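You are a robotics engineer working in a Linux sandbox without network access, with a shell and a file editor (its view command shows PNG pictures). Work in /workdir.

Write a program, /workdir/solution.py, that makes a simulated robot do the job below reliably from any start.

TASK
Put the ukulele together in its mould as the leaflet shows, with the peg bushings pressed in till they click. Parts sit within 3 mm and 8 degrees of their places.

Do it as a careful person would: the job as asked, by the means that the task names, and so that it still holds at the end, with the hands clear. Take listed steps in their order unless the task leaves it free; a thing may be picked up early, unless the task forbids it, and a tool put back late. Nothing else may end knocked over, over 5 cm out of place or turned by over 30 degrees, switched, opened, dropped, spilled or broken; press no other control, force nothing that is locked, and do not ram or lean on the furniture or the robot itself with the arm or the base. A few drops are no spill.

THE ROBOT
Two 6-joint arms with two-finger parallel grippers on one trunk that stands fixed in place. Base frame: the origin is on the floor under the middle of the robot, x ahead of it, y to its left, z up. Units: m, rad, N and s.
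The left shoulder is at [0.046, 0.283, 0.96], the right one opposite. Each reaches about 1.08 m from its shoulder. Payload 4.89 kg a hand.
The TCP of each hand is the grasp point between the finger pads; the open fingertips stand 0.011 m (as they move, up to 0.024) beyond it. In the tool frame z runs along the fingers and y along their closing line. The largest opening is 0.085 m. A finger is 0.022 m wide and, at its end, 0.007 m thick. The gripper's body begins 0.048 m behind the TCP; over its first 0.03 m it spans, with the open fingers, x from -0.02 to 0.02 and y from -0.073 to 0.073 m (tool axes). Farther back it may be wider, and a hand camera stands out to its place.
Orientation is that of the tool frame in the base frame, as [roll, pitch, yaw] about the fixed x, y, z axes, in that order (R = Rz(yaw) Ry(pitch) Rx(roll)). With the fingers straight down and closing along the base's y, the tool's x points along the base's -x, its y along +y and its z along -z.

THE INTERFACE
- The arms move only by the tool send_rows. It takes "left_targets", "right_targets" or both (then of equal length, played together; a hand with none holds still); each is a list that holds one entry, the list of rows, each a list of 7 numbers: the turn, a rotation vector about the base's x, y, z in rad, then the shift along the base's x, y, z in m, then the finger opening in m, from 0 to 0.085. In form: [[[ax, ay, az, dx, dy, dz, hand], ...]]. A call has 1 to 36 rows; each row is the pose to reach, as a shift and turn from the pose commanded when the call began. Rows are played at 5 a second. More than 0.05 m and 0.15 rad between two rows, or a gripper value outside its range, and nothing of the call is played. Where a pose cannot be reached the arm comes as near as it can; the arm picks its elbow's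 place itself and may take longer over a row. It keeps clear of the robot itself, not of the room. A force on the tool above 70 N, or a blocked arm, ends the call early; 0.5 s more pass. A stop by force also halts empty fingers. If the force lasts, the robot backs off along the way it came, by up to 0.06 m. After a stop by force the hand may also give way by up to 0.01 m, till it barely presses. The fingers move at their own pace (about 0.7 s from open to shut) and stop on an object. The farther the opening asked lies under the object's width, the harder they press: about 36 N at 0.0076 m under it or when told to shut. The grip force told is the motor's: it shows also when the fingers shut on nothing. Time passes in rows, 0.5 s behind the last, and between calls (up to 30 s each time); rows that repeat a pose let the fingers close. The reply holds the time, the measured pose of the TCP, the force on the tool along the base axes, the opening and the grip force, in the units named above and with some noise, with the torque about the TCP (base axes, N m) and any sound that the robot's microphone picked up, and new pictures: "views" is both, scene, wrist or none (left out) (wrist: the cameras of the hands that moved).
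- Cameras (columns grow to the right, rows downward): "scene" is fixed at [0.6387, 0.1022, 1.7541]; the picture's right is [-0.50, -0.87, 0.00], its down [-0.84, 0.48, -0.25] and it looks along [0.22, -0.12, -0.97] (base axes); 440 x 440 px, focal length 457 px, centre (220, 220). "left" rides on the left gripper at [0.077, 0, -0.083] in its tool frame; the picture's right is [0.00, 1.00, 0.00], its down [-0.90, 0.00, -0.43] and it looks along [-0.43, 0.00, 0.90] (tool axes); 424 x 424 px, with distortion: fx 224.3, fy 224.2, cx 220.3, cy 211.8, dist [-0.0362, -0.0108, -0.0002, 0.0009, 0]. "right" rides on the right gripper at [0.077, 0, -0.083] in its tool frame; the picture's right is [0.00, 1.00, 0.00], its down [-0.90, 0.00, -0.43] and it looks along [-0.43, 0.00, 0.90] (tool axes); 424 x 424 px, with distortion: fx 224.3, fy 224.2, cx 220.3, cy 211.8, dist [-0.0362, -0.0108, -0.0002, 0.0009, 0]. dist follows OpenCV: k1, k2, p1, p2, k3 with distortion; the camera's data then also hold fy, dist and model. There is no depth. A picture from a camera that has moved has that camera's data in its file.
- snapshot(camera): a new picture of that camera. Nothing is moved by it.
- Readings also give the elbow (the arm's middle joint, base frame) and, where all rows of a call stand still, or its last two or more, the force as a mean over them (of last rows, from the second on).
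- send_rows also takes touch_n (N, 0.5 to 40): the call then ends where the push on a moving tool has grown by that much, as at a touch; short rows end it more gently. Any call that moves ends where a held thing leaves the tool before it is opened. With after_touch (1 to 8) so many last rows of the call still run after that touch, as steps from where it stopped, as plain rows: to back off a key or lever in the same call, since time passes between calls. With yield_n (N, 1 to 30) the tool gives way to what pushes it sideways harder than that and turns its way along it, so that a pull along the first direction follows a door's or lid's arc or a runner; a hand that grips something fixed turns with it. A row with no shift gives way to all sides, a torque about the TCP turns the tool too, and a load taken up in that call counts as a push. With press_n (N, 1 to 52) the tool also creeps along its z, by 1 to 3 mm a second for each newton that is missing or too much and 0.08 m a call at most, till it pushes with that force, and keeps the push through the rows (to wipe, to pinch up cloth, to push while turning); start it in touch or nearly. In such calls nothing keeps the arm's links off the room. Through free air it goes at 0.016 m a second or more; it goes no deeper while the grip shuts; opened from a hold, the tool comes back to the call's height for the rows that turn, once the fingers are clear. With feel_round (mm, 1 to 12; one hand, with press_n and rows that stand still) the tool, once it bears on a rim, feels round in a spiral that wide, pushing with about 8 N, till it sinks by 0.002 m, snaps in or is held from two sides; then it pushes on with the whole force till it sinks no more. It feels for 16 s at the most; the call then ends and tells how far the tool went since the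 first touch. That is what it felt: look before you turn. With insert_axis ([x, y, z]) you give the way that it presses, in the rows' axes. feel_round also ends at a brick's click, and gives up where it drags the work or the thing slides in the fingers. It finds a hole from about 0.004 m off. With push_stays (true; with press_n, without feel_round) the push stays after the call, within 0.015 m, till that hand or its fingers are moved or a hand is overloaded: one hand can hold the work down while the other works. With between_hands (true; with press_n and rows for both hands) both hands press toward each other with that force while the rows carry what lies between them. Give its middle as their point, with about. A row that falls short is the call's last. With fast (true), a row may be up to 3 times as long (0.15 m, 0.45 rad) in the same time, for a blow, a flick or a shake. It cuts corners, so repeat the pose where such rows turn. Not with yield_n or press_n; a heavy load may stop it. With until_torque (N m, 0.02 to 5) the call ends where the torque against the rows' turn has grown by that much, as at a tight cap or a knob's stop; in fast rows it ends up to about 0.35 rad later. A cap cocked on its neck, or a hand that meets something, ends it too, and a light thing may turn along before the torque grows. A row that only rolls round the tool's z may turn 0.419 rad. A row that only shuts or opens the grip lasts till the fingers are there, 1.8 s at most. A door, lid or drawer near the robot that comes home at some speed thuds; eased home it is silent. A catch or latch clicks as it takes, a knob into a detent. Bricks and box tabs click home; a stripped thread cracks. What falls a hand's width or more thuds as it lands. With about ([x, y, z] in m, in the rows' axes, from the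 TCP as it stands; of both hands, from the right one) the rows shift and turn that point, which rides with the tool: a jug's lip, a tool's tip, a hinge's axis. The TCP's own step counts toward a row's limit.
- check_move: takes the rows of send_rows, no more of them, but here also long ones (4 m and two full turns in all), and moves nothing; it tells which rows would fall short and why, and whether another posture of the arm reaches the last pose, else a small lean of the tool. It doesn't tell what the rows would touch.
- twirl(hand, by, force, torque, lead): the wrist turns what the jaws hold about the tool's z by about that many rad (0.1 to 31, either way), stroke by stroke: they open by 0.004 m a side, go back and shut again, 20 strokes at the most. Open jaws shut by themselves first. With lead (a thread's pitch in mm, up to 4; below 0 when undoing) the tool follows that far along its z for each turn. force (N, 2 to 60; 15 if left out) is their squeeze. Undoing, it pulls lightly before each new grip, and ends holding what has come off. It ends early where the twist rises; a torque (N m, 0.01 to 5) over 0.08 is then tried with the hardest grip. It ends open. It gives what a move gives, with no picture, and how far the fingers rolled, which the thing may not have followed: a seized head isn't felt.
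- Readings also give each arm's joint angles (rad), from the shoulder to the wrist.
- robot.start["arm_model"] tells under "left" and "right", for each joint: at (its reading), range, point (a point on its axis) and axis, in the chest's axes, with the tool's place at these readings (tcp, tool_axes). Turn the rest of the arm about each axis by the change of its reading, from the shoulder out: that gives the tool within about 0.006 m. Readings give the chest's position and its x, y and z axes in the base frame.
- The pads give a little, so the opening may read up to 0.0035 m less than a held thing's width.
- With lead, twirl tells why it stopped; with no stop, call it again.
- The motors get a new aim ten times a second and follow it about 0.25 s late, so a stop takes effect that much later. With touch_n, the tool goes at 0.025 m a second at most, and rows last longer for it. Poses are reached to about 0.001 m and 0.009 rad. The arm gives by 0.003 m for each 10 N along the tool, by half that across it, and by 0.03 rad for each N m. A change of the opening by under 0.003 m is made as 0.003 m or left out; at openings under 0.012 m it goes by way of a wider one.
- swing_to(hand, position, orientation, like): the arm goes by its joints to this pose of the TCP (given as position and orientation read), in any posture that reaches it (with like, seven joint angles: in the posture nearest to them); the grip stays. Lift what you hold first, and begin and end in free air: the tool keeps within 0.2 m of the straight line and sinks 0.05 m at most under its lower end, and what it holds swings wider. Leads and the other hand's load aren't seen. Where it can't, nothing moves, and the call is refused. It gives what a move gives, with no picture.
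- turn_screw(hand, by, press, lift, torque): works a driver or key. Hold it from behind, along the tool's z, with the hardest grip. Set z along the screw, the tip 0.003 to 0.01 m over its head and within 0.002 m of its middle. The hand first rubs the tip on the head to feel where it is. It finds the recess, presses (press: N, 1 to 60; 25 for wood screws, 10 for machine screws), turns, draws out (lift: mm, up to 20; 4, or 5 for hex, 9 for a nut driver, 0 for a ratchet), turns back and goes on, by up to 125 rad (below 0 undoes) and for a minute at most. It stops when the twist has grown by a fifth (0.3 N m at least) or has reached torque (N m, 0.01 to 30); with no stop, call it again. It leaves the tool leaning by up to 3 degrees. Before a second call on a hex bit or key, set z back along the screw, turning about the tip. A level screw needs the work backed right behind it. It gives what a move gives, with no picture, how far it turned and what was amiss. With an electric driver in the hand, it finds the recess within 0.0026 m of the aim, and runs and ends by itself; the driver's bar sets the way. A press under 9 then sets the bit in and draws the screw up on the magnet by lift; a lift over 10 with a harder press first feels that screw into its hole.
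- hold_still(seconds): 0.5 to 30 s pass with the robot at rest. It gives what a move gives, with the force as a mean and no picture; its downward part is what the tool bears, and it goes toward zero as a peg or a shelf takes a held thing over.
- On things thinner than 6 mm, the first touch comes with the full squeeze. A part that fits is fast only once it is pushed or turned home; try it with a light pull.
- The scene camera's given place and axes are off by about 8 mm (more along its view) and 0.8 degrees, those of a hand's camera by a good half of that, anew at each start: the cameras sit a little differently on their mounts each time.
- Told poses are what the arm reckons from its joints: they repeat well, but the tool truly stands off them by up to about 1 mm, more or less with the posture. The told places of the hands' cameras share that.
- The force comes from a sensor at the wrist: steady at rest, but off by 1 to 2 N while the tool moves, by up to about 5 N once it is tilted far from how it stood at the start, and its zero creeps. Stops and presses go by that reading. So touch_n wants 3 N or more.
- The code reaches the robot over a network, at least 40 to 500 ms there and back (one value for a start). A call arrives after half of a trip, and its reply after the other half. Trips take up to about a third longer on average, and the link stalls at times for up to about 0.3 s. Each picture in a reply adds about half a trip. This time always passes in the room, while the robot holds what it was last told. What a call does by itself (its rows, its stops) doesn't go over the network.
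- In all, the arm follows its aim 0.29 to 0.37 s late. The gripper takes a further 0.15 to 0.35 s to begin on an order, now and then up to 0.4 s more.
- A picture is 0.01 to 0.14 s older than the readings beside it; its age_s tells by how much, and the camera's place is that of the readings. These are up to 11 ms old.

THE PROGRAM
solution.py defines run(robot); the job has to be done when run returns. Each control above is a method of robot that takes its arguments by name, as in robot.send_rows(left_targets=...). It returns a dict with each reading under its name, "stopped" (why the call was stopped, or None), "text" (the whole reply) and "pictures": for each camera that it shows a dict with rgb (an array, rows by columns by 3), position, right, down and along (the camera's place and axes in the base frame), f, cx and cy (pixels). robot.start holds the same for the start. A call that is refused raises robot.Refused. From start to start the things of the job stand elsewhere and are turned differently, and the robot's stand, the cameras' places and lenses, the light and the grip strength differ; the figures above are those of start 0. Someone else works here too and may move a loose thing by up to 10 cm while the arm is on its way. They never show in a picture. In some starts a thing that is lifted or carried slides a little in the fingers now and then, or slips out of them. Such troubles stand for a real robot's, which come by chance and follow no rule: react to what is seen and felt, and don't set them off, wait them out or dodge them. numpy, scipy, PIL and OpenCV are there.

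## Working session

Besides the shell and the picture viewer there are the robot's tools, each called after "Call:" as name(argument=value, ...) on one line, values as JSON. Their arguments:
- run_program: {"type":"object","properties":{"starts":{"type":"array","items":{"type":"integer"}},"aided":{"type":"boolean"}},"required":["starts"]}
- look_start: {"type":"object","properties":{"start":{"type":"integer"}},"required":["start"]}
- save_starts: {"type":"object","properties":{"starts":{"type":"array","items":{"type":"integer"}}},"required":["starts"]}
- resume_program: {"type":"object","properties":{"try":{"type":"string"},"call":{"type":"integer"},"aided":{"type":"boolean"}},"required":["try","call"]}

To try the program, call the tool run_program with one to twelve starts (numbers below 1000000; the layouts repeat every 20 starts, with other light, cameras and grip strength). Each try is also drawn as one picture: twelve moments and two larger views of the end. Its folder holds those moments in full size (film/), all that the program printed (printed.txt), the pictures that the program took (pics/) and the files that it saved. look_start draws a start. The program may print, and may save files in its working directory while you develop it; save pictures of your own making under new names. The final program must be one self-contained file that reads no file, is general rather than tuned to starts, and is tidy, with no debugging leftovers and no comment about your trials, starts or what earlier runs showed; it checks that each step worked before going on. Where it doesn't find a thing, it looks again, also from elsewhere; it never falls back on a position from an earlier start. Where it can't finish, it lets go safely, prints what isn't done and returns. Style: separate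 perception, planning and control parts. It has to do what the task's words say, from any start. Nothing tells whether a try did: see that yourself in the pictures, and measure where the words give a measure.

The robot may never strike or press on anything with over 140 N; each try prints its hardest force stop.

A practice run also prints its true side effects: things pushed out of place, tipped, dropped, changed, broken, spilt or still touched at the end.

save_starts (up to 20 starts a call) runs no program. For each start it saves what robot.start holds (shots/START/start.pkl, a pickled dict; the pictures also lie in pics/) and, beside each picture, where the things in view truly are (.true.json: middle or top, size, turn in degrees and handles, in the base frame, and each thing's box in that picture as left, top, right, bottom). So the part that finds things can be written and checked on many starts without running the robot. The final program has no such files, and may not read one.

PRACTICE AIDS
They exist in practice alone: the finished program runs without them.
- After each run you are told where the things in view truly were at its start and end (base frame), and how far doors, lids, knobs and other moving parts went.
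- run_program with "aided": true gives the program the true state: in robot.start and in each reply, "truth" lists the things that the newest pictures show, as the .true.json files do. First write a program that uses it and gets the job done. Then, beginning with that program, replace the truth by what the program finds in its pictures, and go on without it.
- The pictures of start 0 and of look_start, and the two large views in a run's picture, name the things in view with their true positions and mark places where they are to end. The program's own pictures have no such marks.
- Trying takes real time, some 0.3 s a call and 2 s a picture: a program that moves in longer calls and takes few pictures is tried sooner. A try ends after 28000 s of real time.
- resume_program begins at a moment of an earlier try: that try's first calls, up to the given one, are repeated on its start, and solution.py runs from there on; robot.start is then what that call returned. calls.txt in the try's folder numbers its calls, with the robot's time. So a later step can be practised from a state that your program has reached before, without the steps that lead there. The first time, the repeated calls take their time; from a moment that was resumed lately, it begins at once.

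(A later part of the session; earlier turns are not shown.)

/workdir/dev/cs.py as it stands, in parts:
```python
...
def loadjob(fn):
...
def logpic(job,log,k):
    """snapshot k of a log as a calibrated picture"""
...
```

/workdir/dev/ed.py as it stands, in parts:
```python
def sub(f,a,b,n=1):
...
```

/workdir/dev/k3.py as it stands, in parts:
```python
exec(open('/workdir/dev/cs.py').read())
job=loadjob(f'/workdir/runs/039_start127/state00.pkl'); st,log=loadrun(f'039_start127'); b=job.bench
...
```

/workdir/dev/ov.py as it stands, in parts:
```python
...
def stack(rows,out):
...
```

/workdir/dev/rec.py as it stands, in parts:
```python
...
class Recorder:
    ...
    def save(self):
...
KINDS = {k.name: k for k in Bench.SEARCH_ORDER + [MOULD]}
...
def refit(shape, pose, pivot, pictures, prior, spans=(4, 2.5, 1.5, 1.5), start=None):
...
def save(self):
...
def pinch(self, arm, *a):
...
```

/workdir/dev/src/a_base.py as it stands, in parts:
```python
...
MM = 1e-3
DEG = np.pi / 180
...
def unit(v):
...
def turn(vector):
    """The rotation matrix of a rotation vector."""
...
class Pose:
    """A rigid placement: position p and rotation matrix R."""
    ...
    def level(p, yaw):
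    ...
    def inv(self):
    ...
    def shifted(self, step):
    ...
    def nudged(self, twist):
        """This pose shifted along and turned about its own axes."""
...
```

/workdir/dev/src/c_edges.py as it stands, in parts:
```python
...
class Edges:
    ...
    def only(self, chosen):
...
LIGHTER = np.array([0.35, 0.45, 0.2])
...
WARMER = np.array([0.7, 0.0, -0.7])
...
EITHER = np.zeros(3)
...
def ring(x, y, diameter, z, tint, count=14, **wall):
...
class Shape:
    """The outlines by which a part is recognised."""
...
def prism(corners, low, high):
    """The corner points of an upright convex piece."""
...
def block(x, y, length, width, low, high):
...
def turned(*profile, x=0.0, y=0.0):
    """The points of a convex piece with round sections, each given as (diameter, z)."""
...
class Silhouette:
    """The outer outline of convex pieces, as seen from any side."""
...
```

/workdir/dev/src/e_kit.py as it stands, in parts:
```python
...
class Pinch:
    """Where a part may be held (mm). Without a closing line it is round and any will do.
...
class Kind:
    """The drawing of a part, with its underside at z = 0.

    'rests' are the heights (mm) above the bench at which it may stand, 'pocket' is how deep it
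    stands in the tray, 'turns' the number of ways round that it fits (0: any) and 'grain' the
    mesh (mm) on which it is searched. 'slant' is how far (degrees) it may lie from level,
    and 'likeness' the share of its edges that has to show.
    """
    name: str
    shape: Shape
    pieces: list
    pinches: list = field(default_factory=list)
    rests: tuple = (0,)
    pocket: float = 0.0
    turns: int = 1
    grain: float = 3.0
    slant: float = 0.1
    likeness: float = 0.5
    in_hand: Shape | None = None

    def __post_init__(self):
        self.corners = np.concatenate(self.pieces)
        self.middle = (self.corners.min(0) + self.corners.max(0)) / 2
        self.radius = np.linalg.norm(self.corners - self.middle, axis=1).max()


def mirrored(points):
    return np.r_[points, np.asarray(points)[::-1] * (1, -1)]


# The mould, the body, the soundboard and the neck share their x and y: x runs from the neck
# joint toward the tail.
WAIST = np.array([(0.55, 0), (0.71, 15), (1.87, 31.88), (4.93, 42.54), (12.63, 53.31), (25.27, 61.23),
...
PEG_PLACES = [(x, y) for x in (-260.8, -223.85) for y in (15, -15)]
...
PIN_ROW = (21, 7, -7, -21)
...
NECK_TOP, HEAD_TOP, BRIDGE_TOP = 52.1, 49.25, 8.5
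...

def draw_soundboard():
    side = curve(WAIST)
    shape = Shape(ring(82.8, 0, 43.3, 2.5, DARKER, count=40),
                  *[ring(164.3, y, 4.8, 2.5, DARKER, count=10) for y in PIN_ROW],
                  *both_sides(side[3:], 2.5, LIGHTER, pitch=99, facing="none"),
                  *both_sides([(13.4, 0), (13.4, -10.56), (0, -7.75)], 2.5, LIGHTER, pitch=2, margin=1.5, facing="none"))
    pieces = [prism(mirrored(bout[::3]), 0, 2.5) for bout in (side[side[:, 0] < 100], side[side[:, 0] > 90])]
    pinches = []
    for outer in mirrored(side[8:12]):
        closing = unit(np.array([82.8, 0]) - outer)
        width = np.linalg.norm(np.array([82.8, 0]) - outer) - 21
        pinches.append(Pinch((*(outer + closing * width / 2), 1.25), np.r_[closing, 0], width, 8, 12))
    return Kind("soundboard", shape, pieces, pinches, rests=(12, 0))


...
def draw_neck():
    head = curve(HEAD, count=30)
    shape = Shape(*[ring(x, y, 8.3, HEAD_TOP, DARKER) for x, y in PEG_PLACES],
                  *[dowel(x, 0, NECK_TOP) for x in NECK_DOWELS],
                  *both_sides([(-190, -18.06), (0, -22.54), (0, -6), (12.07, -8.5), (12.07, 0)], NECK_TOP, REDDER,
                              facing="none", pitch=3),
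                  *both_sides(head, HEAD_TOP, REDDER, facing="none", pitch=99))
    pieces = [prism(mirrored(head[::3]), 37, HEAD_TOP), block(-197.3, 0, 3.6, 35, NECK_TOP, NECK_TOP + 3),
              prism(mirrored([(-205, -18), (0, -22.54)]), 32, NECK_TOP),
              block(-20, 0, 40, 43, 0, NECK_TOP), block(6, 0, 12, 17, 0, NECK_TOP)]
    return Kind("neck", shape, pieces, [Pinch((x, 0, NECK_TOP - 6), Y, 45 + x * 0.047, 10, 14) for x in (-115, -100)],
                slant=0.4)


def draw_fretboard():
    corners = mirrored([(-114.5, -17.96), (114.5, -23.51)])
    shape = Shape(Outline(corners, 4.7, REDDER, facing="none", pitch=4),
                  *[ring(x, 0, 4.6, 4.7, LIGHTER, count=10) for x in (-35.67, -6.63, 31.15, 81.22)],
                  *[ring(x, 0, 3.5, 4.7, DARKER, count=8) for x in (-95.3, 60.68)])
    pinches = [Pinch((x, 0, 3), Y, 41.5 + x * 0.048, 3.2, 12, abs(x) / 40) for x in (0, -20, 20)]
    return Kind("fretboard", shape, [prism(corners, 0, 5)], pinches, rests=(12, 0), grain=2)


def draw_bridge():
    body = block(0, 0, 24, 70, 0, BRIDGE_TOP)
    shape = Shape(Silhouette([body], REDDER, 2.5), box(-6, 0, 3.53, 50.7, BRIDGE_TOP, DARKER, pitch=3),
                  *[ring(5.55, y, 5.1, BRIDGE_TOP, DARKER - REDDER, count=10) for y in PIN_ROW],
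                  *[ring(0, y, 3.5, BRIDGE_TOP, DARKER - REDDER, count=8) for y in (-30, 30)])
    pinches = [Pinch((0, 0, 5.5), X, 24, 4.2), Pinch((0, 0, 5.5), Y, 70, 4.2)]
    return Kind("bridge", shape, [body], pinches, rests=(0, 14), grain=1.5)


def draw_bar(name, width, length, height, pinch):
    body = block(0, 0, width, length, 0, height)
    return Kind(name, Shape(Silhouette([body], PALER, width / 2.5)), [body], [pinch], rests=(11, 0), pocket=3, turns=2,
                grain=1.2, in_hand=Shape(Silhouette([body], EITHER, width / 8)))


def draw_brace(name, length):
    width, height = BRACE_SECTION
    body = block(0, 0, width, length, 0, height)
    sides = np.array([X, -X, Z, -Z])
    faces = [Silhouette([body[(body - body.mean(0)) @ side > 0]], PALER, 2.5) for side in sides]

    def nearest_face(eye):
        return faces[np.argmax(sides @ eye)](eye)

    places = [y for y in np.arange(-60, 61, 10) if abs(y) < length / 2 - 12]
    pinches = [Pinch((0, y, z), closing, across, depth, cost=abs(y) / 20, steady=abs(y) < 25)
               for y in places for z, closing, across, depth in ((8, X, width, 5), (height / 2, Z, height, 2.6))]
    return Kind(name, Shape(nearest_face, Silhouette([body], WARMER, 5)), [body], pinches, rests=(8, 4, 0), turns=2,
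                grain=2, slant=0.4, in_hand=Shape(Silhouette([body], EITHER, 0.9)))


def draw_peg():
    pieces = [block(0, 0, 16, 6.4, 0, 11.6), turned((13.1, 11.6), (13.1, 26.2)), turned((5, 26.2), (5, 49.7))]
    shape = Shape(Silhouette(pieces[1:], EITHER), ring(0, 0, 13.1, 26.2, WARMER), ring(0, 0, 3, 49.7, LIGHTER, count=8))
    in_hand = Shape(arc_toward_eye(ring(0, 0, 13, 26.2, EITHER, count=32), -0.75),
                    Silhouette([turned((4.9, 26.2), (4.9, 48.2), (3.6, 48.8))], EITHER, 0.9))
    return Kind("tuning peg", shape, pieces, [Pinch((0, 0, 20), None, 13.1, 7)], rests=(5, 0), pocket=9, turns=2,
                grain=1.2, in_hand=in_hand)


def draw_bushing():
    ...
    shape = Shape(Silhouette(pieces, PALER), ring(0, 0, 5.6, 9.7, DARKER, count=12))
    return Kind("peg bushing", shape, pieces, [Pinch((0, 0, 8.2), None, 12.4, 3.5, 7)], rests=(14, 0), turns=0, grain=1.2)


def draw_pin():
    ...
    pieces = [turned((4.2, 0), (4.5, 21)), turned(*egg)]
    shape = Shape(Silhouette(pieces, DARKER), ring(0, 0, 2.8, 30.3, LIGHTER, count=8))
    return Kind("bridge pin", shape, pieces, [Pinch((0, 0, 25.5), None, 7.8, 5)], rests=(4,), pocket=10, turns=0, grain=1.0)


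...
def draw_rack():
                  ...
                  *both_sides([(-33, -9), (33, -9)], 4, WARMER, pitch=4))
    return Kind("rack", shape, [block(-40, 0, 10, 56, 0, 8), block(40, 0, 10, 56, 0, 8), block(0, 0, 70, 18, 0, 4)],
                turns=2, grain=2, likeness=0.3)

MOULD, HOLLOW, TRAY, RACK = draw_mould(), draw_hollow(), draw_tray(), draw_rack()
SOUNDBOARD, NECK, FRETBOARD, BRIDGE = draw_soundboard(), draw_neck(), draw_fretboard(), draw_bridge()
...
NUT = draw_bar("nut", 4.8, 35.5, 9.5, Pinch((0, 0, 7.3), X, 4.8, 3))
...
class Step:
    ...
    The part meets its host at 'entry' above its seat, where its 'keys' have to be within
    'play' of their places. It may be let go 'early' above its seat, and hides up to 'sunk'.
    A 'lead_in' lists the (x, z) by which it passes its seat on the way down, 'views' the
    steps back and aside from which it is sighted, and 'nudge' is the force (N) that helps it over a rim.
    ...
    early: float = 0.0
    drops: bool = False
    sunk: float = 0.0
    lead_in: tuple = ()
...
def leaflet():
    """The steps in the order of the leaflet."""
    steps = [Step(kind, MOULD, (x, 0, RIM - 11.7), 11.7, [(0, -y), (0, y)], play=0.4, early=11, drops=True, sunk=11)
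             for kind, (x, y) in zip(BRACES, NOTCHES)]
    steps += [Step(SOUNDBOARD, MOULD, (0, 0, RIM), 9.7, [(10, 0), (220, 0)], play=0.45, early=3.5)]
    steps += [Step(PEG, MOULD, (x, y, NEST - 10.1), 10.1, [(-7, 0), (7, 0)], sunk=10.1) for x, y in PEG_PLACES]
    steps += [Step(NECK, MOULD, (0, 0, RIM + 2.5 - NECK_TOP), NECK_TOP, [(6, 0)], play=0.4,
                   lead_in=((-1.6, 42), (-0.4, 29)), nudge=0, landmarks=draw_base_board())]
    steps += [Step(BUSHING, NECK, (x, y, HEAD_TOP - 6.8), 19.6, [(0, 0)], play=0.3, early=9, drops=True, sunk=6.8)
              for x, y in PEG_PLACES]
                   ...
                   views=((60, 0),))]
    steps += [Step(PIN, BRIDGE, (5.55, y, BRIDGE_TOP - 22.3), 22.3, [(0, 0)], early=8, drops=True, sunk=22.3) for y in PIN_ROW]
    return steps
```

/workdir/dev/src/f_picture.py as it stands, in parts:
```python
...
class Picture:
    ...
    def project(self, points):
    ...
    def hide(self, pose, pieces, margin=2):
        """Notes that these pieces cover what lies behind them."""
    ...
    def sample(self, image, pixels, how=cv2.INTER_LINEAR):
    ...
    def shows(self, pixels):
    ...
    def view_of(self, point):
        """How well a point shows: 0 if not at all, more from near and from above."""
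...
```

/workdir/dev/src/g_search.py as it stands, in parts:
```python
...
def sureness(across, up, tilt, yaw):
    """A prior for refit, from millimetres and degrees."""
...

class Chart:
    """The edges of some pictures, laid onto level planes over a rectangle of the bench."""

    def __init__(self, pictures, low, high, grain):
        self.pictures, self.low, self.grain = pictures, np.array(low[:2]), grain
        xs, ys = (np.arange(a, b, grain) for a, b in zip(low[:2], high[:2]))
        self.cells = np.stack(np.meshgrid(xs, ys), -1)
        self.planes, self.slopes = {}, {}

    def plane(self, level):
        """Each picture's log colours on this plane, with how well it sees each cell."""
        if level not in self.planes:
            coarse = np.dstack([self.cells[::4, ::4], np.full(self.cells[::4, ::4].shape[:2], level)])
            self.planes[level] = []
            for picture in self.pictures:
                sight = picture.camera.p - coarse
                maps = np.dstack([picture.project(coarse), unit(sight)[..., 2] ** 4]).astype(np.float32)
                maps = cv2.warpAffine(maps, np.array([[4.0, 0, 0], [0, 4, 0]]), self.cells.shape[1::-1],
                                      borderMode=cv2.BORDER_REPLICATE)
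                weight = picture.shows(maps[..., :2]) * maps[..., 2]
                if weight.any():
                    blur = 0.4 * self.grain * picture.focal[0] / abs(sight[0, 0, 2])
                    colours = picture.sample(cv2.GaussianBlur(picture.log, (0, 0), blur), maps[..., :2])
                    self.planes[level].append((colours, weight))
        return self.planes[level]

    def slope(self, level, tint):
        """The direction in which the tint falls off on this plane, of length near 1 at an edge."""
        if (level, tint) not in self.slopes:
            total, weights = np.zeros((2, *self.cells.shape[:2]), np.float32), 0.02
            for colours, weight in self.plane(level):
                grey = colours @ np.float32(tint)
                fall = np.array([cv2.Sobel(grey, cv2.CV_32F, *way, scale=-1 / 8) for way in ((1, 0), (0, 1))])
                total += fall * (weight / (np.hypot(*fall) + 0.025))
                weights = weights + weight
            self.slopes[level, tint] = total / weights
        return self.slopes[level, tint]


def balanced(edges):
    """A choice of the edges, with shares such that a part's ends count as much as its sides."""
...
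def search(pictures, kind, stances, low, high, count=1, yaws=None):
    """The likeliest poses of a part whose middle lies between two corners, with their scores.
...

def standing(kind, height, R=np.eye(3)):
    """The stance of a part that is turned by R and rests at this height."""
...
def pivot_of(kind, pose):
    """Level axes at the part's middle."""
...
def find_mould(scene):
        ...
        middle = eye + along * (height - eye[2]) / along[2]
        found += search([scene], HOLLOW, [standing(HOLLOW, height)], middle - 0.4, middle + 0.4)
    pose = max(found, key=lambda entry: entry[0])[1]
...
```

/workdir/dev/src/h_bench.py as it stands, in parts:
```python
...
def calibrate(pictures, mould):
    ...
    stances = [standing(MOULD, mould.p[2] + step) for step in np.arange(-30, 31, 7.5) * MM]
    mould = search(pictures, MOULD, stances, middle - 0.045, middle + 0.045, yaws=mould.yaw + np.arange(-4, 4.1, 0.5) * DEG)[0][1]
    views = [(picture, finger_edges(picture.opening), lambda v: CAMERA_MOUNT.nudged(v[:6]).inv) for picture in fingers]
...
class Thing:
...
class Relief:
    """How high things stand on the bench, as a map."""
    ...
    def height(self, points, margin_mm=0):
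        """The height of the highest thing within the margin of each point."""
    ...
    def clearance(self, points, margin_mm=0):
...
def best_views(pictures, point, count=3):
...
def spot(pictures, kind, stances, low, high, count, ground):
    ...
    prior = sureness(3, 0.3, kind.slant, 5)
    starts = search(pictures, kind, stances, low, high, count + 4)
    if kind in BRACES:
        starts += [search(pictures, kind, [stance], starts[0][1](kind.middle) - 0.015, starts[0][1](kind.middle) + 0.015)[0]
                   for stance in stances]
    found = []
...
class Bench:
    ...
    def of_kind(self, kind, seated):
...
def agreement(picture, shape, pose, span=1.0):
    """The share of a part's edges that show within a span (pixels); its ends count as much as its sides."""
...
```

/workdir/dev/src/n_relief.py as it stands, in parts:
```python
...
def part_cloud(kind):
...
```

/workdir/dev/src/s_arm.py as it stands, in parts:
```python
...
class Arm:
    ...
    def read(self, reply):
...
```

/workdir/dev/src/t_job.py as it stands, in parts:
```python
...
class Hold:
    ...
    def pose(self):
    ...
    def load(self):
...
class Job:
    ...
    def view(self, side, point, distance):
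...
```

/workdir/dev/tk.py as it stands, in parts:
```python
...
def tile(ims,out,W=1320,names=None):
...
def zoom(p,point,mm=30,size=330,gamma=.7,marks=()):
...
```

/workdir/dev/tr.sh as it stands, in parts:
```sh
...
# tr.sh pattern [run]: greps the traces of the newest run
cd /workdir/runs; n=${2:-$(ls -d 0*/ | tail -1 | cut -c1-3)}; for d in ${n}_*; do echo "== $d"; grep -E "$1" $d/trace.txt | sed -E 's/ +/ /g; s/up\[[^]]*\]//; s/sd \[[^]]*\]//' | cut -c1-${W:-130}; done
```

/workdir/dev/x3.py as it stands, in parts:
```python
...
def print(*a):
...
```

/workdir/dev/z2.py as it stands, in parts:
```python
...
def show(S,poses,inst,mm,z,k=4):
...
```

```bash
cd /workdir/dev; cp -r src old/src_039; cat ed.py; cat > e_.py <<'E'
from ed import sub
f='src/e_kit.py'
sub(f,'''    'rests' are the heights (mm) above the bench at which it may stand, 'pocket' is how deep it
    stands in the tray, 'turns' the number of ways round that it fits (0: any) and 'grain' the
    mesh (mm) on which it is searched. 'slant' is how far (degrees) it may lie from level,
    and 'likeness' the share of its edges that has to show.
    """''','''    'rests' are the heights (mm) above the bench at which it may stand, 'pocket' is how deep it
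    stands in the tray, 'turns' the number of ways round that it fits (0: any) and 'grain' the
    mesh (mm) on which it is searched. 'slant' is how far (degrees) it may lie from level,
    and 'likeness' the share of its edges that has to show. It is laid out on its 'stand'.
    'falls' are the turns by which it may fall over; then it is held by its 'side_pinches'.
    'in_hand' and 'anyhow' are its looks between the fingers and from any side.
    """''')
sub(f,'''    in_hand: Shape | None = None

''','''    stand: "Kind | None" = None
    falls: tuple = ()
    side_pinches: list = field(default_factory=list)
    in_hand: Shape | None = None
    anyhow: Shape | None = None

''')
sub(f,'''        self.radius = np.linalg.norm(self.corners - self.middle, axis=1).max()
''','''        self.radius = np.linalg.norm(self.corners - self.middle, axis=1).max()
        self.lies = [turn(vector) for vector in (0 * Z, *self.falls)]

    def look(self, pose):
        """The edges that the part shows in this pose, whatever it lies on."""
        if self.anyhow or pose.tilt < 0.7:
            return (self.anyhow or self.shape).on_any_ground
        return Shape(Silhouette(self.pieces, EITHER, self.grain))
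''')
sub(f,'''def draw_soundboard():''','''def stand_pieces(span, length, height):
    """Two rails and the low bar that joins them."""
    return [block(x, 0, 10, length, 0, height) for x in (-span / 2, span / 2)] + [block(0, 0, span - 10, 18, 0, 4)]


def draw_soundboard():''')
sub(f,'''    pieces = [prism(mirrored(bout[::3]), 0, 2.5) for bout in (side[side[:, 0] < 100], side[side[:, 0] > 90])]
    pinches = []
    for outer in mirrored(side[8:12]):
        closing = unit(np.array([82.8, 0]) - outer)
        width = np.linalg.norm(np.array([82.8, 0]) - outer) - 21
        pinches.append(Pinch((*(outer + closing * width / 2), 1.25), np.r_[closing, 0], width, 8, 12))
    return Kind("soundboard", shape, pieces, pinches, rests=(12, 0))
''','''    hole = np.array([82.8, 0])
    sectors = [np.r_[side[a:b + 1:3], side[[b]], hole + 21.5 * unit(side[[a, b]] - hole)]
               for a, b in ((0, 18), (18, 36), (36, 57), (57, 89))]
    pieces = [prism(sector * (1, y), 0, 2.5) for sector in sectors for y in (-1, 1)]

    def across_hole(places, cost, steady):
        spans = hole - mirrored(side[places])
        return [Pinch((*(hole - span / 2 - 10.5 * unit(span)), 1.25), np.r_[unit(span), 0], np.linalg.norm(span) - 21,
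                      8, 12, cost, steady) for span in spans]

    pinches = across_hole(slice(8, 12), 0, True) + across_hole(slice(14, 48, 5), 5, False)
    return Kind("soundboard", shape, pieces, pinches, rests=(12, 0), stand=Kind("riser", Shape(), stand_pieces(147, 84, 12)))
''')
sub(f,'''    return Kind("neck", shape, pieces, [Pinch((x, 0, NECK_TOP - 6), Y, 45 + x * 0.047, 10, 14) for x in (-115, -100)],
                slant=0.4)
''','''    pinches = [Pinch((x, 0, NECK_TOP - 6), Y, 45 + x * 0.047, 10, 14) for x in (-115, -100)]
    cradle = [block(-21.5, 0, 24, 66, 0, 37), *[block(-21.5, y, 24, 11, 0, 46) for y in (-27.5, 27.5)]]
    return Kind("neck", shape, pieces, pinches, slant=0.4, stand=Kind("cradle", Shape(), cradle))
''')
sub(f,'''    return Kind("fretboard", shape, [prism(corners, 0, 5)], pinches, rests=(12, 0), grain=2)''',
'''    return Kind("fretboard", shape, [prism(corners, 0, 5)], pinches, rests=(12, 0), grain=2,
                stand=Kind("riser", Shape(), stand_pieces(140, 29, 12)))''')
sub(f,'''    return Kind("bridge", shape, [body], pinches, rests=(0, 14), grain=1.5)''',
'''    return Kind("bridge", shape, [body], pinches, rests=(0, 14), grain=1.5, falls=(Y * np.pi / 2, -Y * np.pi / 2, Y * np.pi),
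                side_pinches=[Pinch((x, 0, 4.25), Y, 70, 4) for x in (-8, 0, 8)])''')
sub(f,'''                grain=1.2, in_hand=Shape(Silhouette([body], EITHER, width / 8)))''',
'''                grain=1.2, falls=(Y * np.pi / 2,), side_pinches=[Pinch((0, 0, height - 3), Y, length, 3)],
                in_hand=Shape(Silhouette([body], EITHER, width / 8)))''')
sub(f,'''    return Kind(name, Shape(nearest_face, Silhouette([body], WARMER, 5)), [body], pinches, rests=(8, 4, 0), turns=2,
                grain=2, slant=0.4, in_hand=Shape(Silhouette([body], EITHER, 0.9)))''',
'''    shape = Shape(nearest_face, Silhouette([body], WARMER, 5))
    return Kind(name, shape, [body], pinches, rests=(8, 4, 0), turns=2, grain=2, slant=0.4, falls=(Y * np.pi / 2,),
                in_hand=Shape(Silhouette([body], EITHER, 0.9)), anyhow=shape)''')
sub(f,'''    pieces = [block(0, 0, 16, 6.4, 0, 11.6), turned((13.1, 11.6), (13.1, 26.2)), turned((5, 26.2), (5, 49.7))]
    shape = Shape(Silhouette(pieces[1:], EITHER), ring(0, 0, 13.1, 26.2, WARMER), ring(0, 0, 3, 49.7, LIGHTER, count=8))''',
'''    pieces = [block(0, 0, 16, 6.4, 0, 14.8), turned((13.1, 15.2), (13.1, 26.2)), turned((5, 26.2), (5, 49.7))]
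    collar = ring(0, 0, 13.1, 26.2, WARMER)
    shape = Shape(Silhouette(pieces[1:], EITHER), collar, ring(0, 0, 3, 49.7, LIGHTER, count=8))''')
sub(f,'''                grain=1.2, in_hand=in_hand)''','''                grain=1.2, falls=(X * np.pi / 2,), side_pinches=[Pinch((0, 0, 42), None, 5, 5)], in_hand=in_hand,
                anyhow=Shape(Silhouette(pieces, EITHER), collar))''')
sub(f,'''    return Kind("peg bushing", shape, pieces, [Pinch((0, 0, 8.2), None, 12.4, 3.5, 7)], rests=(14, 0), turns=0, grain=1.2)''',
'''    pinches = [Pinch((0, 0, 8.2), None, 12.4, 3.5, 7)]
    return Kind("peg bushing", shape, pieces, pinches, rests=(14, 0), turns=0, grain=1.2, falls=(X * 71 * DEG, X * np.pi),
                side_pinches=pinches + [Pinch((0, 0, 2.5), None, 7.8, 3)])''')
sub(f,'''    return Kind("bridge pin", shape, pieces, [Pinch((0, 0, 25.5), None, 7.8, 5)], rests=(4,), pocket=10, turns=0, grain=1.0)''',
'''    pinches = [Pinch((0, 0, 25.5), None, 7.8, 5)]
    return Kind("bridge pin", shape, pieces, pinches, rests=(4,), pocket=10, turns=0, grain=1.0, falls=(X * 86 * DEG,),
                side_pinches=pinches)''')
sub(f,'''    return Kind("rack", shape, [block(-40, 0, 10, 56, 0, 8), block(40, 0, 10, 56, 0, 8), block(0, 0, 70, 18, 0, 4)],
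                turns=2, grain=2, likeness=0.3)''','''    return Kind("rack", shape, stand_pieces(80, 56, 8), turns=2, grain=2, likeness=0.3)''')
sub(f,'''    'play' of their places. It may be let go 'early' above its seat, and hides up to 'sunk'.
''','''    'play' of their places. It may be let go as 'early' above its seat; with a 'drop' it is let
    go at least that high and falls home. Once seated, it hides up to 'sunk'.
''')
sub(f,"    drops: bool = False\n","    drop: float = 0.0\n")
sub(f,"play=0.4, early=11, drops=True, sunk=11)","play=0.4, early=1, sunk=11)")
sub(f,"[(-7, 0), (7, 0)], sunk=10.1) for x, y in PEG_PLACES]","[(-7, 0), (7, 0)], early=4.5, sunk=10.1)\n              for x, y in PEG_PLACES]")
sub(f,"early=9, drops=True,","early=9, drop=9,")
sub(f,"early=8, drops=True, sunk=22.3) for y in PIN_ROW]","early=16, drop=8, sunk=22.3)\n              for y in PIN_ROW]")
E
python e_.py; cat > k4.py <<'E'
exec(open('/workdir/dev/tk.py').read())
print(NECK.middle,SOUNDBOARD.middle,[(round(p.pinch.width) if 0 else round(p.width),p.steady) for p in SOUNDBOARD.pinches])
r=Relief(0,[Pose((.5,0,0))(p) for p in SOUNDBOARD.pieces]); Image.fromarray(np.uint8(r.heights[700:900,280:560]>0)*255).resize((560,400)).save('/workdir/v/a.png')
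E
python k4.py
```

```text
def sub(f,a,b,n=1):
    f='/workdir/dev/src/'+f if '/' not in f else f
    s=open(f).read(); assert s.count(a)==n,(f,a,s.count(a)); open(f,'w').write(s.replace(a,b))
[-0.14  0.    0.03] [0.12 0.   0.  ] [(66, True), (67, True), (67, True), (68, True), (68, True), (67, True), (67, True), (66, True), (67, False), (62, False), (52, False), (40, False), (32, False), (37, False), (53, False), (53, False), (37, False), (32, False), (40, False), (52, False), (62, False), (67, False)]
```

View /workdir/v/a.png

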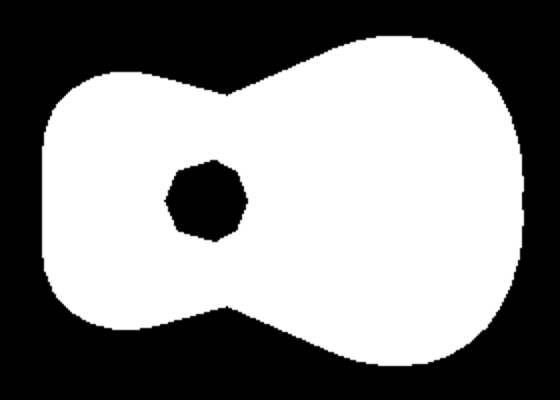

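```bash
cd /workdir/dev; cat > e_.py <<'E'
from ed import sub
sub('e_kit.py','''    return Kind("soundboard", shape, pieces, pinches, rests=(12, 0), stand=Kind("riser", Shape(), stand_pieces(147, 84, 12)))''',
'''    riser = Kind("riser", Shape(), [piece - 4 * MM * X for piece in stand_pieces(147, 84, 12)])
    return Kind("soundboard", shape, pieces, pinches, rests=(12, 0), stand=riser)''')
s=open('src/g_search.py').read()
a=s.index('class Chart:'); b=s.index('def standing(')
s=s[:a]+'''class Chart:
    """The edges of some pictures, laid onto level planes over a rectangle of the bench."""

    def __init__(self, pictures, low, high, grain):
        self.pictures, self.grain = pictures, grain
        xs, ys = (np.arange(a, b, grain) for a, b in zip(low[:2], high[:2]))
        self.cells = np.stack(np.meshgrid(xs, ys), -1)
        self.planes = {}

    def plane(self, level):
        """Each picture's log colours on this plane, with how well it sees each cell."""
        if level not in self.planes:
            coarse = np.dstack([self.cells[::4, ::4], np.full(self.cells[::4, ::4].shape[:2], level)])
            self.planes = {level: []}
            for picture in self.pictures:
                sight = picture.camera.p - coarse
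                maps = np.dstack([picture.project(coarse), unit(sight)[..., 2] ** 4]).astype(np.float32)
                maps = cv2.warpAffine(maps, np.array([[4.0, 0, 0], [0, 4, 0]]), self.cells.shape[1::-1],
                                      borderMode=cv2.BORDER_REPLICATE)
                weight = picture.shows(maps[..., :2]) * maps[..., 2]
                if weight.any():
                    blur = 0.4 * self.grain * picture.focal[0] / abs(sight[0, 0, 2])
                    colours = picture.sample(cv2.GaussianBlur(picture.log, (0, 0), blur), maps[..., :2])
                    self.planes[level].append((colours, weight))
        return self.planes[level]

    def slope(self, level, tint):
        """The direction in which the tint falls off on this plane, of length near 1 at an edge.

        Without a tint either side of an edge may be the lighter, so the direction's angle is doubled.
        """
        total, weights = np.zeros((2, *self.cells.shape[:2]), np.float32), 0.02
        for colours, weight in self.plane(level):
            x, y = (cv2.Sobel(colours, cv2.CV_32F, *way, scale=-1 / 8) for way in ((1, 0), (0, 1)))
            if any(tint):
                fall, faint = np.array([x, y]) @ np.float32(tint), 0.025
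            else:
                fall, faint = np.array([x * x - y * y, 2 * x * y]) @ np.ones(3, np.float32), 0.004
            total += fall * (weight / (np.hypot(*fall) + faint))
            weights = weights + weight
        return total / weights


def balanced(edges):
    """A choice of the edges, with shares such that a part's ends count as much as its sides."""
    main = np.linalg.eigh(edges.outward.T @ edges.outward)[1][:, 2]
    is_side = np.abs(edges.outward @ main) > 0.7
    groups = [np.flatnonzero(member) for member in (is_side, ~is_side)]
    groups = [group[::len(group) // 40 + 1] for group in groups]
    shares = [np.full(len(group), 0.5 / max(len(group), 1)) for group in groups]
    return edges.only(np.concatenate(groups)), np.concatenate(shares)


class Search:
    """Looks for a part whose middle lies between two corners. Edges of 'earlier' pictures don't count."""

    def __init__(self, pictures, kind, low, high, earlier=()):
        self.kind, self.grain = kind, kind.grain * MM
        self.pad = int(kind.radius / self.grain) + 2
        corners = np.subtract(low, self.pad * self.grain), np.add(high, self.pad * self.grain)
        self.now, self.before = (Chart(group, *corners, self.grain) for group in (pictures, earlier))
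        self.slopes = {}

    def slope(self, z, tint):
        key = round(z / 0.003) * 0.003, tuple(tint)
        if key not in self.slopes:
            self.slopes[key] = self.now.slope(*key) - self.before.slope(*key)
        return self.slopes[key]

    def best(self, stances, count=1, yaws=None, anyhow=False):
        """The likeliest poses, with their scores.

        A stance is a pose of the part with its middle over the origin; it is tried at the given
        yaws, else at all. With 'anyhow' the part may lie on any ground.
        """
        kind, pad = self.kind, self.pad
        rows, columns = np.array(self.now.cells.shape[:2]) - 2 * pad
        best, choice, tried = np.full((rows, columns), -1, np.float32), np.zeros((rows, columns), int), []
        for stance in stances:
            edges = (kind.look(stance) if anyhow else kind.shape)(stance.inv(stance.p * Z + Z))
            edges, shares = balanced(edges.only(edges.tint.any(1) | anyhow))
            points, angles = stance(edges.point), np.arctan2(*(edges.outward @ stance.R.T).T[1::-1])
            slopes = [self.slope(z, tint) for z, tint in zip(points[:, 2], edges.tint)]
            arm = np.hypot(*points[:, :2].T).max()
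            span = 2 * np.pi / (kind.turns or 1) if stance.tilt < 0.1 else 2 * np.pi
            is_round = arm < 0.008 and abs(stance.R[2, 2]) > 0.9
            for yaw in np.arange(0, span, span if is_round else 1.4 * self.grain / arm) if yaws is None else yaws:
                spin, normals = Pose.level((0, 0, 0), yaw), shares * np.exp(1j * (angles + yaw) * (1 + anyhow))
                score = np.zeros((rows, columns), np.float32)
                for (i, j, _), normal, slope in zip(np.rint(spin(points) / self.grain).astype(int) + pad, normals, slopes):
                    cv2.scaleAdd(slope[0, j:j + rows, i:i + columns], normal.real, score, score)
                    cv2.scaleAdd(slope[1, j:j + rows, i:i + columns], normal.imag, score, score)
                choice[score > best] = len(tried)
                np.maximum(best, score, out=best)
                tried.append(spin @ stance)
        found = []
        for _ in range(count):
            row, column = np.unravel_index(best.argmax(), best.shape)
            place = self.now.cells[row + pad, column + pad]
            found.append((float(best[row, column]), tried[choice[row, column]].shifted(np.r_[place, 0])))
            cv2.circle(best, (int(column), int(row)), int(min(kind.radius, 0.009) / self.grain) + 1, -1, -1)
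        return found


'''+s[b:]
open('src/g_search.py','w').write(s)
sub('g_search.py','found += search([scene], HOLLOW, [standing(HOLLOW, height)], middle - 0.4, middle + 0.4)','found += Search([scene], HOLLOW, middle - 0.4, middle + 0.4).best([standing(HOLLOW, height)])')
sub('g_search.py','self.planes = {level: []}','self.planes[level] = []')
sub('h_bench.py','''    mould = search(pictures, MOULD, stances, middle - 0.045, middle + 0.045, yaws=mould.yaw + np.arange(-4, 4.1, 0.5) * DEG)[0][1]''',
'''    yaws = mould.yaw + np.arange(-4, 4.1, 0.5) * DEG
    mould = Search(pictures, MOULD, middle - 0.045, middle + 0.045).best(stances, yaws=yaws)[0][1]''')
sub('h_bench.py','''    starts = search(pictures, kind, stances, low, high, count + 4)
    if kind in BRACES:
        starts += [search(pictures, kind, [stance], starts[0][1](kind.middle) - 0.015, starts[0][1](kind.middle) + 0.015)[0]
                   for stance in stances]''','''    starts = Search(pictures, kind, low, high).best(stances, count + 4)
    if kind in BRACES:
        middle = starts[0][1](kind.middle)
        near = Search(pictures, kind, middle - 0.015, middle + 0.015)
        starts += [near.best([stance])[0] for stance in stances]''')
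E
python e_.py
cat > k5.py <<'E'
# collect look_for cases (pairs of view pictures with the truth) from runs 038/039
exec(open('/workdir/dev/cs.py').read())
import re
for d in sorted(glob.glob('/workdir/runs/039_*')+glob.glob('/workdir/runs/038_*')):
    L=open(d+'/trace.txt').read().split('\n'); step=0
    out=[]
    for l in L:
        if l.startswith('STEP'): step=int(l.split()[1])
        if 'TRUTH' in l and step>1: out.append(f'{step}:'+l.split('TRUTH')[1].replace('.0',''))
    print(d[-12:],*sorted(set(out)))
E
python k5.py
```

```text
038_start123
039_start120 11: peg bushing [([975, 221, 802], -47, 0)] 4: tuning peg [([799, 12, 760], -88, 90)] 6: tuning peg [([799, 12, 760], -88, 90)]
039_start121 4: tuning peg [([813, -71, 769], -90, 0)] 4: tuning peg [([819, -35, 779], -88, 0)] 6: tuning peg [([785, -34, 760], -91, 90)] 7: neck [([960, 135, 801], -90, 3)]
039_start127 12: fretboard [([865, 20, 750], -93, 158)] 17: bridge pin [([774, -33, 757], -25, 85)] 17: bridge pin [([972, -177, 817], 26, 127)] 18: bridge pin [([975, -160, 822], -19, 113)]
039_start129
039_start131 2: soundboard [([880, 42, 809], -93, 12)]
039_start132 2: soundboard [([752, 245, 756], -94, 0)] 2: soundboard [([757, 242, 756], -90, 0)]
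039_start133 5: tuning peg [([813, -56, 764], -90, 64)] 5: tuning peg [([815, -29, 770], -90, 5)] 6: tuning peg [([815, -29, 770], -90, 5)] 6: tuning peg [([815, -29, 770], -90, 6)]
039_start134 11: peg bushing [([852, 199, 745], 13, 70)] 12: fretboard [([857, 28, 751], -105, 11)] 12: fretboard [([861, 25, 754], -112, 6)] 9: peg bushing [([852, 199, 745], 13, 70)]
039_start136 2: soundboard [([958, -123, 813], -93, 3)]
039_start137 10: peg bushing [] 2: soundboard [([745, 246, 756], -85, 0)] 7: neck [([885, 205, 768], -90, 0)] 9: peg bushing [([946, 256, 804], -76, 0)] 9: peg bushing []
039_start138 2: soundboard [([959, -125, 813], -90, 4)]
039_start139 6: tuning peg [([788, -28, 760], -95, 90)]
```

```bash
cd /workdir/dev; cat > src/i_astray.py <<'E'


def middle_over_origin(kind, pose):
    return pose.shifted(-pose(kind.middle) * (1, 1, 0))


def climb(pictures, kind, pose, earlier):
    """Raises and tilts a pose, in ever smaller steps, toward where the part shows best."""
    middle = pose(kind.middle)
    near, tilt = Search(pictures, kind, middle - 0.014, middle + 0.014, earlier), min(0.3, 0.014 / kind.radius)
    for scale in (1, 1, 0.5, 0.25):
        pivot = pivot_of(kind, pose)
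        twists = np.array(list(product((0,), (0,), *[(0, -1, 1)] * 3, (0,)))) * (0, 0, 0.007, tilt, tilt, 0) * scale
        stances = [middle_over_origin(kind, pivot.nudged(twist) @ pivot.inv @ pose) for twist in twists]
        pose = near.best(stances, yaws=np.array([0, -0.3, 0.3]) * tilt * scale, anyhow=True)[0][1]
    return pose


def likeness(pictures, kind, pose):
    """How well a part shows in this pose, as a mean over the pictures that have it in view."""
    shares = [agreement(picture, kind.look(pose), pose) for picture in pictures if picture.view_of(pose(kind.middle))]
    return sum(shares) / max(len(shares), 1.5)


def sightings(pictures, kind, ground, low, high, earlier, count):
    """Places between two corners where a part may lie, on any side and on any level, best first."""
    heights = ground.height(np.stack(np.meshgrid(*map(np.arange, low[:2], high[:2], (0.004, 0.004))), -1))
    levels, areas = np.unique(np.round(heights, 3), return_counts=True)
    levels = levels[areas > 30]
    search = Search(pictures, kind, low, high, earlier)
    stances = [[standing(kind, level, R) for level in levels[np.diff(levels, prepend=0) > 2.5 * MM]] for R in kind.lies]
    return sorted((entry for group in stances for entry in search.best(group, count, anyhow=True)), key=lambda e: -e[0])


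def rediscover(pictures, kind, ground, around, earlier):
    """The pose of a part that has come to lie anyhow near a point; None if it isn't there.

    What showed in 'earlier' pictures already is taken for the bench's own.
    """
    best, found = 0.55, None
    for _, start in sightings(pictures, kind, ground, around - 0.085, around + 0.085, earlier, 3)[:5]:
        views, before = (best_views(group, start(kind.middle)) for group in (pictures, earlier))
        for is_flat in (True, False):
            pose = start if is_flat else climb(views, kind, start, before)
            prior = sureness(3, 0.4, 0.2, 5) if is_flat else sureness(2, 2, 4, 3)
            pose = refit(kind.look(pose), pose, pivot_of(kind, pose), views, prior, (3, 2, 1.5, 1.5))[0]
            score = likeness(views, kind, pose) + 0.06 * is_flat - max(0.0, likeness(before, kind, pose) - 0.3)
            gap = ground.clearance(pose(part_cloud(kind)))
            DEBUG.append((score, gap, is_flat, pose))
            if score > best and -6 * MM < gap < 4 * MM:
                best, found = score, pose
    return found
DEBUG=[]
E
cat > fc.py <<'E'
# finder cases from logs
exec(open('/workdir/dev/cs.py').read())
import time
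NAMES={'ukulele neck':NECK,'string nut':NUT}
def kind_of(t):
    return NAMES.get(t['name']) or next((k for k in KINDS.values() if k.name in t['name'] and k.pinches),None)
def add_stands(b):
    for t in list(b.things):
        if t.kind.stand and not any(o.kind is t.kind.stand for o in b.things): b.things.append(Thing(t.kind.stand,Pose.level(np.r_[t.middle[:2],b.floor],b.mould.yaw),True))
def strays(pattern,maxw=.0):
    for d in sorted(glob.glob(f'/workdir/runs/{pattern}')):
        st,log=pickle.load(open(d+'/log.pkl','rb')); states=[(pickle.load(open(f,'rb'))[0],f) for f in sorted(glob.glob(d+'/state*.pkl'))]
        job0=loadjob(states[0][1]); add_stands(job0.bench); G={}
        ks=[k for k,e in enumerate(log) if e[0]=='snapshot']
        for k in ks[10:]:
            w=[x[2][log[k][1]['camera']+'_gripper_width'] for x in log[:k] if x[0]!='snapshot'][-1]
            if w<.08: continue
            for t in log[k][2].get('truth',[]):
                kind=kind_of(t)
                if kind and kind.pinches:
                    c=np.array(t['centre'])
                    if min(np.linalg.norm(o.middle-c) for o in job0.bench.things+[Thing(kind,Pose())] if o.kind is kind)<.004: continue
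                    if c[2]>.78 and t['tilt']<2 and abs(c[0]-.96)<.025: continue
                    G.setdefault((kind.name,tuple(c),t['yaw'],t['tilt']),[]).append(k)
        for (name,c,yaw,tilt),kk in G.items():
            c=np.array(c); P=[]
            for p in sorted([logpic(job0,log,k) for k in kk],key=lambda p:-p.view_of(c)):
                if p.view_of(c) and all(np.linalg.norm(p.camera.p-q.camera.p)>.04 for q in P) and len(P)<3: P.append(p)
            if len(P)<2: continue
            kind=KINDS[name]; job=loadjob([f for n,f in states if n<=kk[0]][-1]); b=job.bench
            b.things+=[t for t in job0.bench.things if t.kind.name in('riser','cradle')]
            album=[logpic(job0,log,k) for k in ks[:10]]
            own=sorted([t for t in job0.bench.things if t.kind is kind],key=lambda t:np.linalg.norm(t.middle-c))[:1]
            for p in album:
                for t in own: p.hide(t.pose,kind.pieces)
            own=sorted(b.of_kind(kind,False),key=lambda t:np.linalg.norm(t.middle-c))[:1]
            b.things=[t for t in b.things if t not in own]
            yield d.split('start')[-1]+':%d'%kk[0],kind,P,b,album,c,yaw,tilt
def shot(p,kind,pose,c):
    return zoom(p,c,max(24,kind.radius*1.2e3),216,marks=[(kind.look(pose),pose)] if pose else [])
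if __name__=='__main__':
    ims=[];names=[]; rng=np.random.default_rng(0)
    for n,kind,P,b,album,c,yaw,tilt in strays(sys.argv[1]):
        if (kind in BRACES)!=(sys.argv[2]=='b'): continue
        t0=time.time(); DEBUG.clear(); r=rediscover(P,kind,Relief(b.floor,b.pieces()),c+rng.uniform(-.03,.03,3),album)
        D=sorted(DEBUG,key=lambda e:-e[0]); wrong=[e[0] for e in D if np.linalg.norm(e[3](kind.middle)-c)>.008]
        print(n,kind.name,len(P),'tilt',tilt,'->',r and ((r(kind.middle)-c)*1e3).round(1),r and round(np.degrees(r.tilt)),[(round(e[0],2),round(e[1]*1e3),int(e[2])) for e in D[:2]],'wrong %.2f'%max(wrong+[0]),'%.0fs'%(time.time()-t0),flush=True)
        ims.append(shot(P[0],kind,r,c)); names.append(n)
    tile(ims,'a',W=1300,names=names)
E
python fc.py '039_*' s
```

```text
120:33 bridge 3 tilt 0 -> [-77.6  -9.6 -15.2] 180 [(1.05, 0, 1), (1.04, 0, 1)] wrong 1.05 5s
120:33 bridge 2 tilt 1 -> [-78.1  24.2 -15.9] 0 [(1.01, 0, 1), (0.99, 0, 1)] wrong 1.01 5s
120:33 bridge 3 tilt 1 -> [-77.7  58.4 -15.2] 180 [(1.05, 0, 1), (1.04, 0, 1)] wrong 1.05 7s
120:33 bridge 3 tilt 1 -> None None [(0.58, -12, 1), (0.49, -8, 0)] wrong 0.58 4s
120:305 tuning peg 3 tilt 90 -> [ 0.1  1.  -1.7] 90 [(0.73, -2, 1), (0.7, 1, 0)] wrong 0.41 6s
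120:305 bridge 3 tilt 5 -> [-77.7  24.4 -15.2] 180 [(1.05, 0, 1), (1.04, 0, 1)] wrong 1.05 4s
121:33 bridge 3 tilt 0 -> [-67.1   9.9 -15.6] 0 [(1.06, 0, 1), (1.05, 0, 1)] wrong 1.06 5s
121:33 bridge 3 tilt 1 -> [-67.1  43.9 -15.7] 0 [(1.05, 0, 1), (1.03, 0, 1)] wrong 1.05 5s
121:33 bridge 3 tilt 1 -> [-67.2  78.2 -15.9] 0 [(1.06, 0, 1), (1.06, 0, 1)] wrong 1.06 7s
121:33 bridge 3 tilt 1 -> None None [(0.4, -22, 0), (0.4, -22, 0)] wrong 0.40 6s
121:425 tuning peg 3 tilt 6 -> None None [(0.38, -65, 1), (0.35, -54, 0)] wrong 0.38 8s
121:425 tuning peg 3 tilt 0 -> [-0.4  0.6  0.5] 4 [(0.68, 1, 0), (0.65, -3, 1)] wrong 0.45 7s
121:484 tuning peg 3 tilt 90 -> [ 0.2  0.3 -0.7] 94 [(0.71, -1, 0), (0.68, 0, 1)] wrong 0.49 6s
121:562 neck 3 tilt 3 -> None None [(0.94, -41, 0), (0.94, -41, 0)] wrong 0.28 6s
121:562 tuning peg 3 tilt 5 -> None None [(0.42, -33, 0), (0.35, -16, 1)] wrong 0.42 6s
127:34 bridge 3 tilt 0 -> None None [(0.47, -53, 1), (0.47, -53, 1)] wrong 0.47 5s
127:34 bridge 3 tilt 1 -> [-90.7  24.8 -12.8] 180 [(0.73, 0, 1), (0.71, 0, 1)] wrong 0.73 5s
127:34 bridge 3 tilt 1 -> [-90.7  58.8 -12.8] 180 [(0.73, 0, 1), (0.71, 0, 1)] wrong 0.73 5s
127:34 bridge 3 tilt 1 -> None None [(0.47, -31, 1), (0.39, -22, 0)] wrong 0.47 5s
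127:398 fretboard 3 tilt 158 -> [0.6 0.3 2. ] 22 [(0.68, 0, 0), (0.48, -11, 1)] wrong 0.35 4s
127:540 bridge 3 tilt 127 -> None None [(1.05, -16, 1), (0.98, -16, 0)] wrong 1.05 5s
127:540 saddle 3 tilt 10 -> [1.2 0.9 6. ] 7 [(0.77, -7, 1), (0.7, -1, 0)] wrong 0.54 3s
127:562 bridge 3 tilt 85 -> None None [(0.5, -16, 0), (0.5, -16, 0)] wrong 0.50 6s
131:34 bridge 3 tilt 0 -> [-97.5 -15.9 -14.2] 180 [(1.04, 1, 1), (1.03, 1, 1)] wrong 1.04 5s
131:34 bridge 3 tilt 1 -> [-96.9  17.9 -13. ] 177 [(0.97, 1, 0), (0.77, -18, 0)] wrong 0.97 5s
131:34 bridge 3 tilt 1 -> [-96.8  51.9 -12.8] 178 [(0.99, 1, 0), (0.98, 1, 0)] wrong 0.99 6s
131:34 bridge 3 tilt 1 -> None None [(0.57, -12, 1), (0.57, -12, 1)] wrong 0.57 5s
131:240 soundboard 3 tilt 12 -> [ 0.5 -0.3 -2.9] 12 [(1.0, -1, 0), (1.0, -1, 0)] wrong 0.42 5s
132:34 bridge 3 tilt 0 -> [-95.8   5.7 -11.7] 136 [(0.91, -4, 0), (0.91, -4, 0)] wrong 0.91 5s
132:34 bridge 3 tilt 1 -> None None [(0.51, 41, 0), (0.49, 41, 0)] wrong 0.51 6s
132:34 bridge 3 tilt 1 -> None None [(0.34, 53, 1), (0.34, 53, 1)] wrong 0.34 6s
132:34 bridge 3 tilt 1 -> None None [(0.48, -2, 0), (0.48, -2, 0)] wrong 0.48 7s
132:263 soundboard 3 tilt 0 -> [-0.1  0.1 -3.3] 0 [(1.06, 0, 1), (1.0, 0, 0)] wrong 0.45 3s
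133:34 bridge 3 tilt 0 -> [-62.9   5.2 -15.1] 0 [(1.05, 0, 1), (1.02, 0, 1)] wrong 1.05 8s
133:34 bridge 3 tilt 1 -> [-62.9  39.2 -15.1] 0 [(1.05, 0, 1), (1.02, 0, 1)] wrong 1.05 7s
133:34 bridge 3 tilt 1 -> [-62.8  73.1 -15. ] 0 [(1.06, 0, 1), (1.03, 0, 1)] wrong 1.06 6s
133:34 bridge 3 tilt 1 -> [-62.3 106.7 -14. ] 176 [(0.99, 0, 0), (0.75, -17, 0)] wrong 0.99 5s
133:437 tuning peg 3 tilt 64 -> None None [(0.53, -26, 1), (0.45, -25, 0)] wrong 0.53 7s
133:459 tuning peg 3 tilt 64 -> None None [(0.4, -59, 0), (0.35, -4, 1)] wrong 0.40 8s
133:487 tuning peg 3 tilt 65 -> [-3.5 -1.5 -3.3] 90 [(0.63, -8, 0), (0.55, 0, 1)] wrong 0.52 7s
133:509 tuning peg 3 tilt 65 -> None None [(0.52, -14, 1), (0.52, -2, 1)] wrong 0.50 6s
134:31 bridge 3 tilt 0 -> None None [(0.43, -37, 1), (0.4, -17, 1)] wrong 0.43 6s
134:31 bridge 3 tilt 1 -> None None [(0.75, -14, 1), (0.75, -14, 1)] wrong 0.75 5s
134:31 bridge 3 tilt 1 -> [-95.   73.4 -14.8] 0 [(1.04, 0, 1), (1.02, 0, 1)] wrong 1.04 6s
134:31 bridge 3 tilt 1 -> None None [(0.62, -21, 0), (0.62, -25, 0)] wrong 0.62 5sTraceback (most recent call last):
  File "/workdir/dev/fc.py", line 45, in <module>
    t0=time.time(); DEBUG.clear(); r=rediscover(P,kind,Relief(b.floor,b.pieces()),c+rng.uniform(-.03,.03,3),album)
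                                     ~~~~~~~~~~^^^^^^^^^^^^^^^^^^^^^^^^^^^^^^^^^^^^^^^^^^^^^^^^^^^^^^^^^^^^^^^^^^^
  File "/workdir/dev/src/i_astray.py", line 41, in rediscover
    for _, start in sightings(pictures, kind, ground, around - 0.085, around + 0.085, earlier, 3)[:5]:
                    ~~~~~~~~~^^^^^^^^^^^^^^^^^^^^^^^^^^^^^^^^^^^^^^^^^^^^^^^^^^^^^^^^^^^^^^^^^^^^
  File "/workdir/dev/src/i_astray.py", line 32, in sightings
    return sorted((entry for group in stances for entry in search.best(group, count, anyhow=True)), key=lambda e: -e[0])
  File "/workdir/dev/src/i_astray.py", line 32, in <genexpr>
    return sorted((entry for group in stances for entry in search.best(group, count, anyhow=True)), key=lambda e: -e[0])
                                                           ~~~~~~~~~~~^^^^^^^^^^^^^^^^^^^^^^^^^^^
  File "/workdir/dev/src/g_search.py", line 100, in best
    arm = np.hypot(*points[:, :2].T).max()
    return umr_maximum(a, axis, None, out, keepdims, initial, where)
ValueError: zero-size array to reduction operation maximum which has no identity
```

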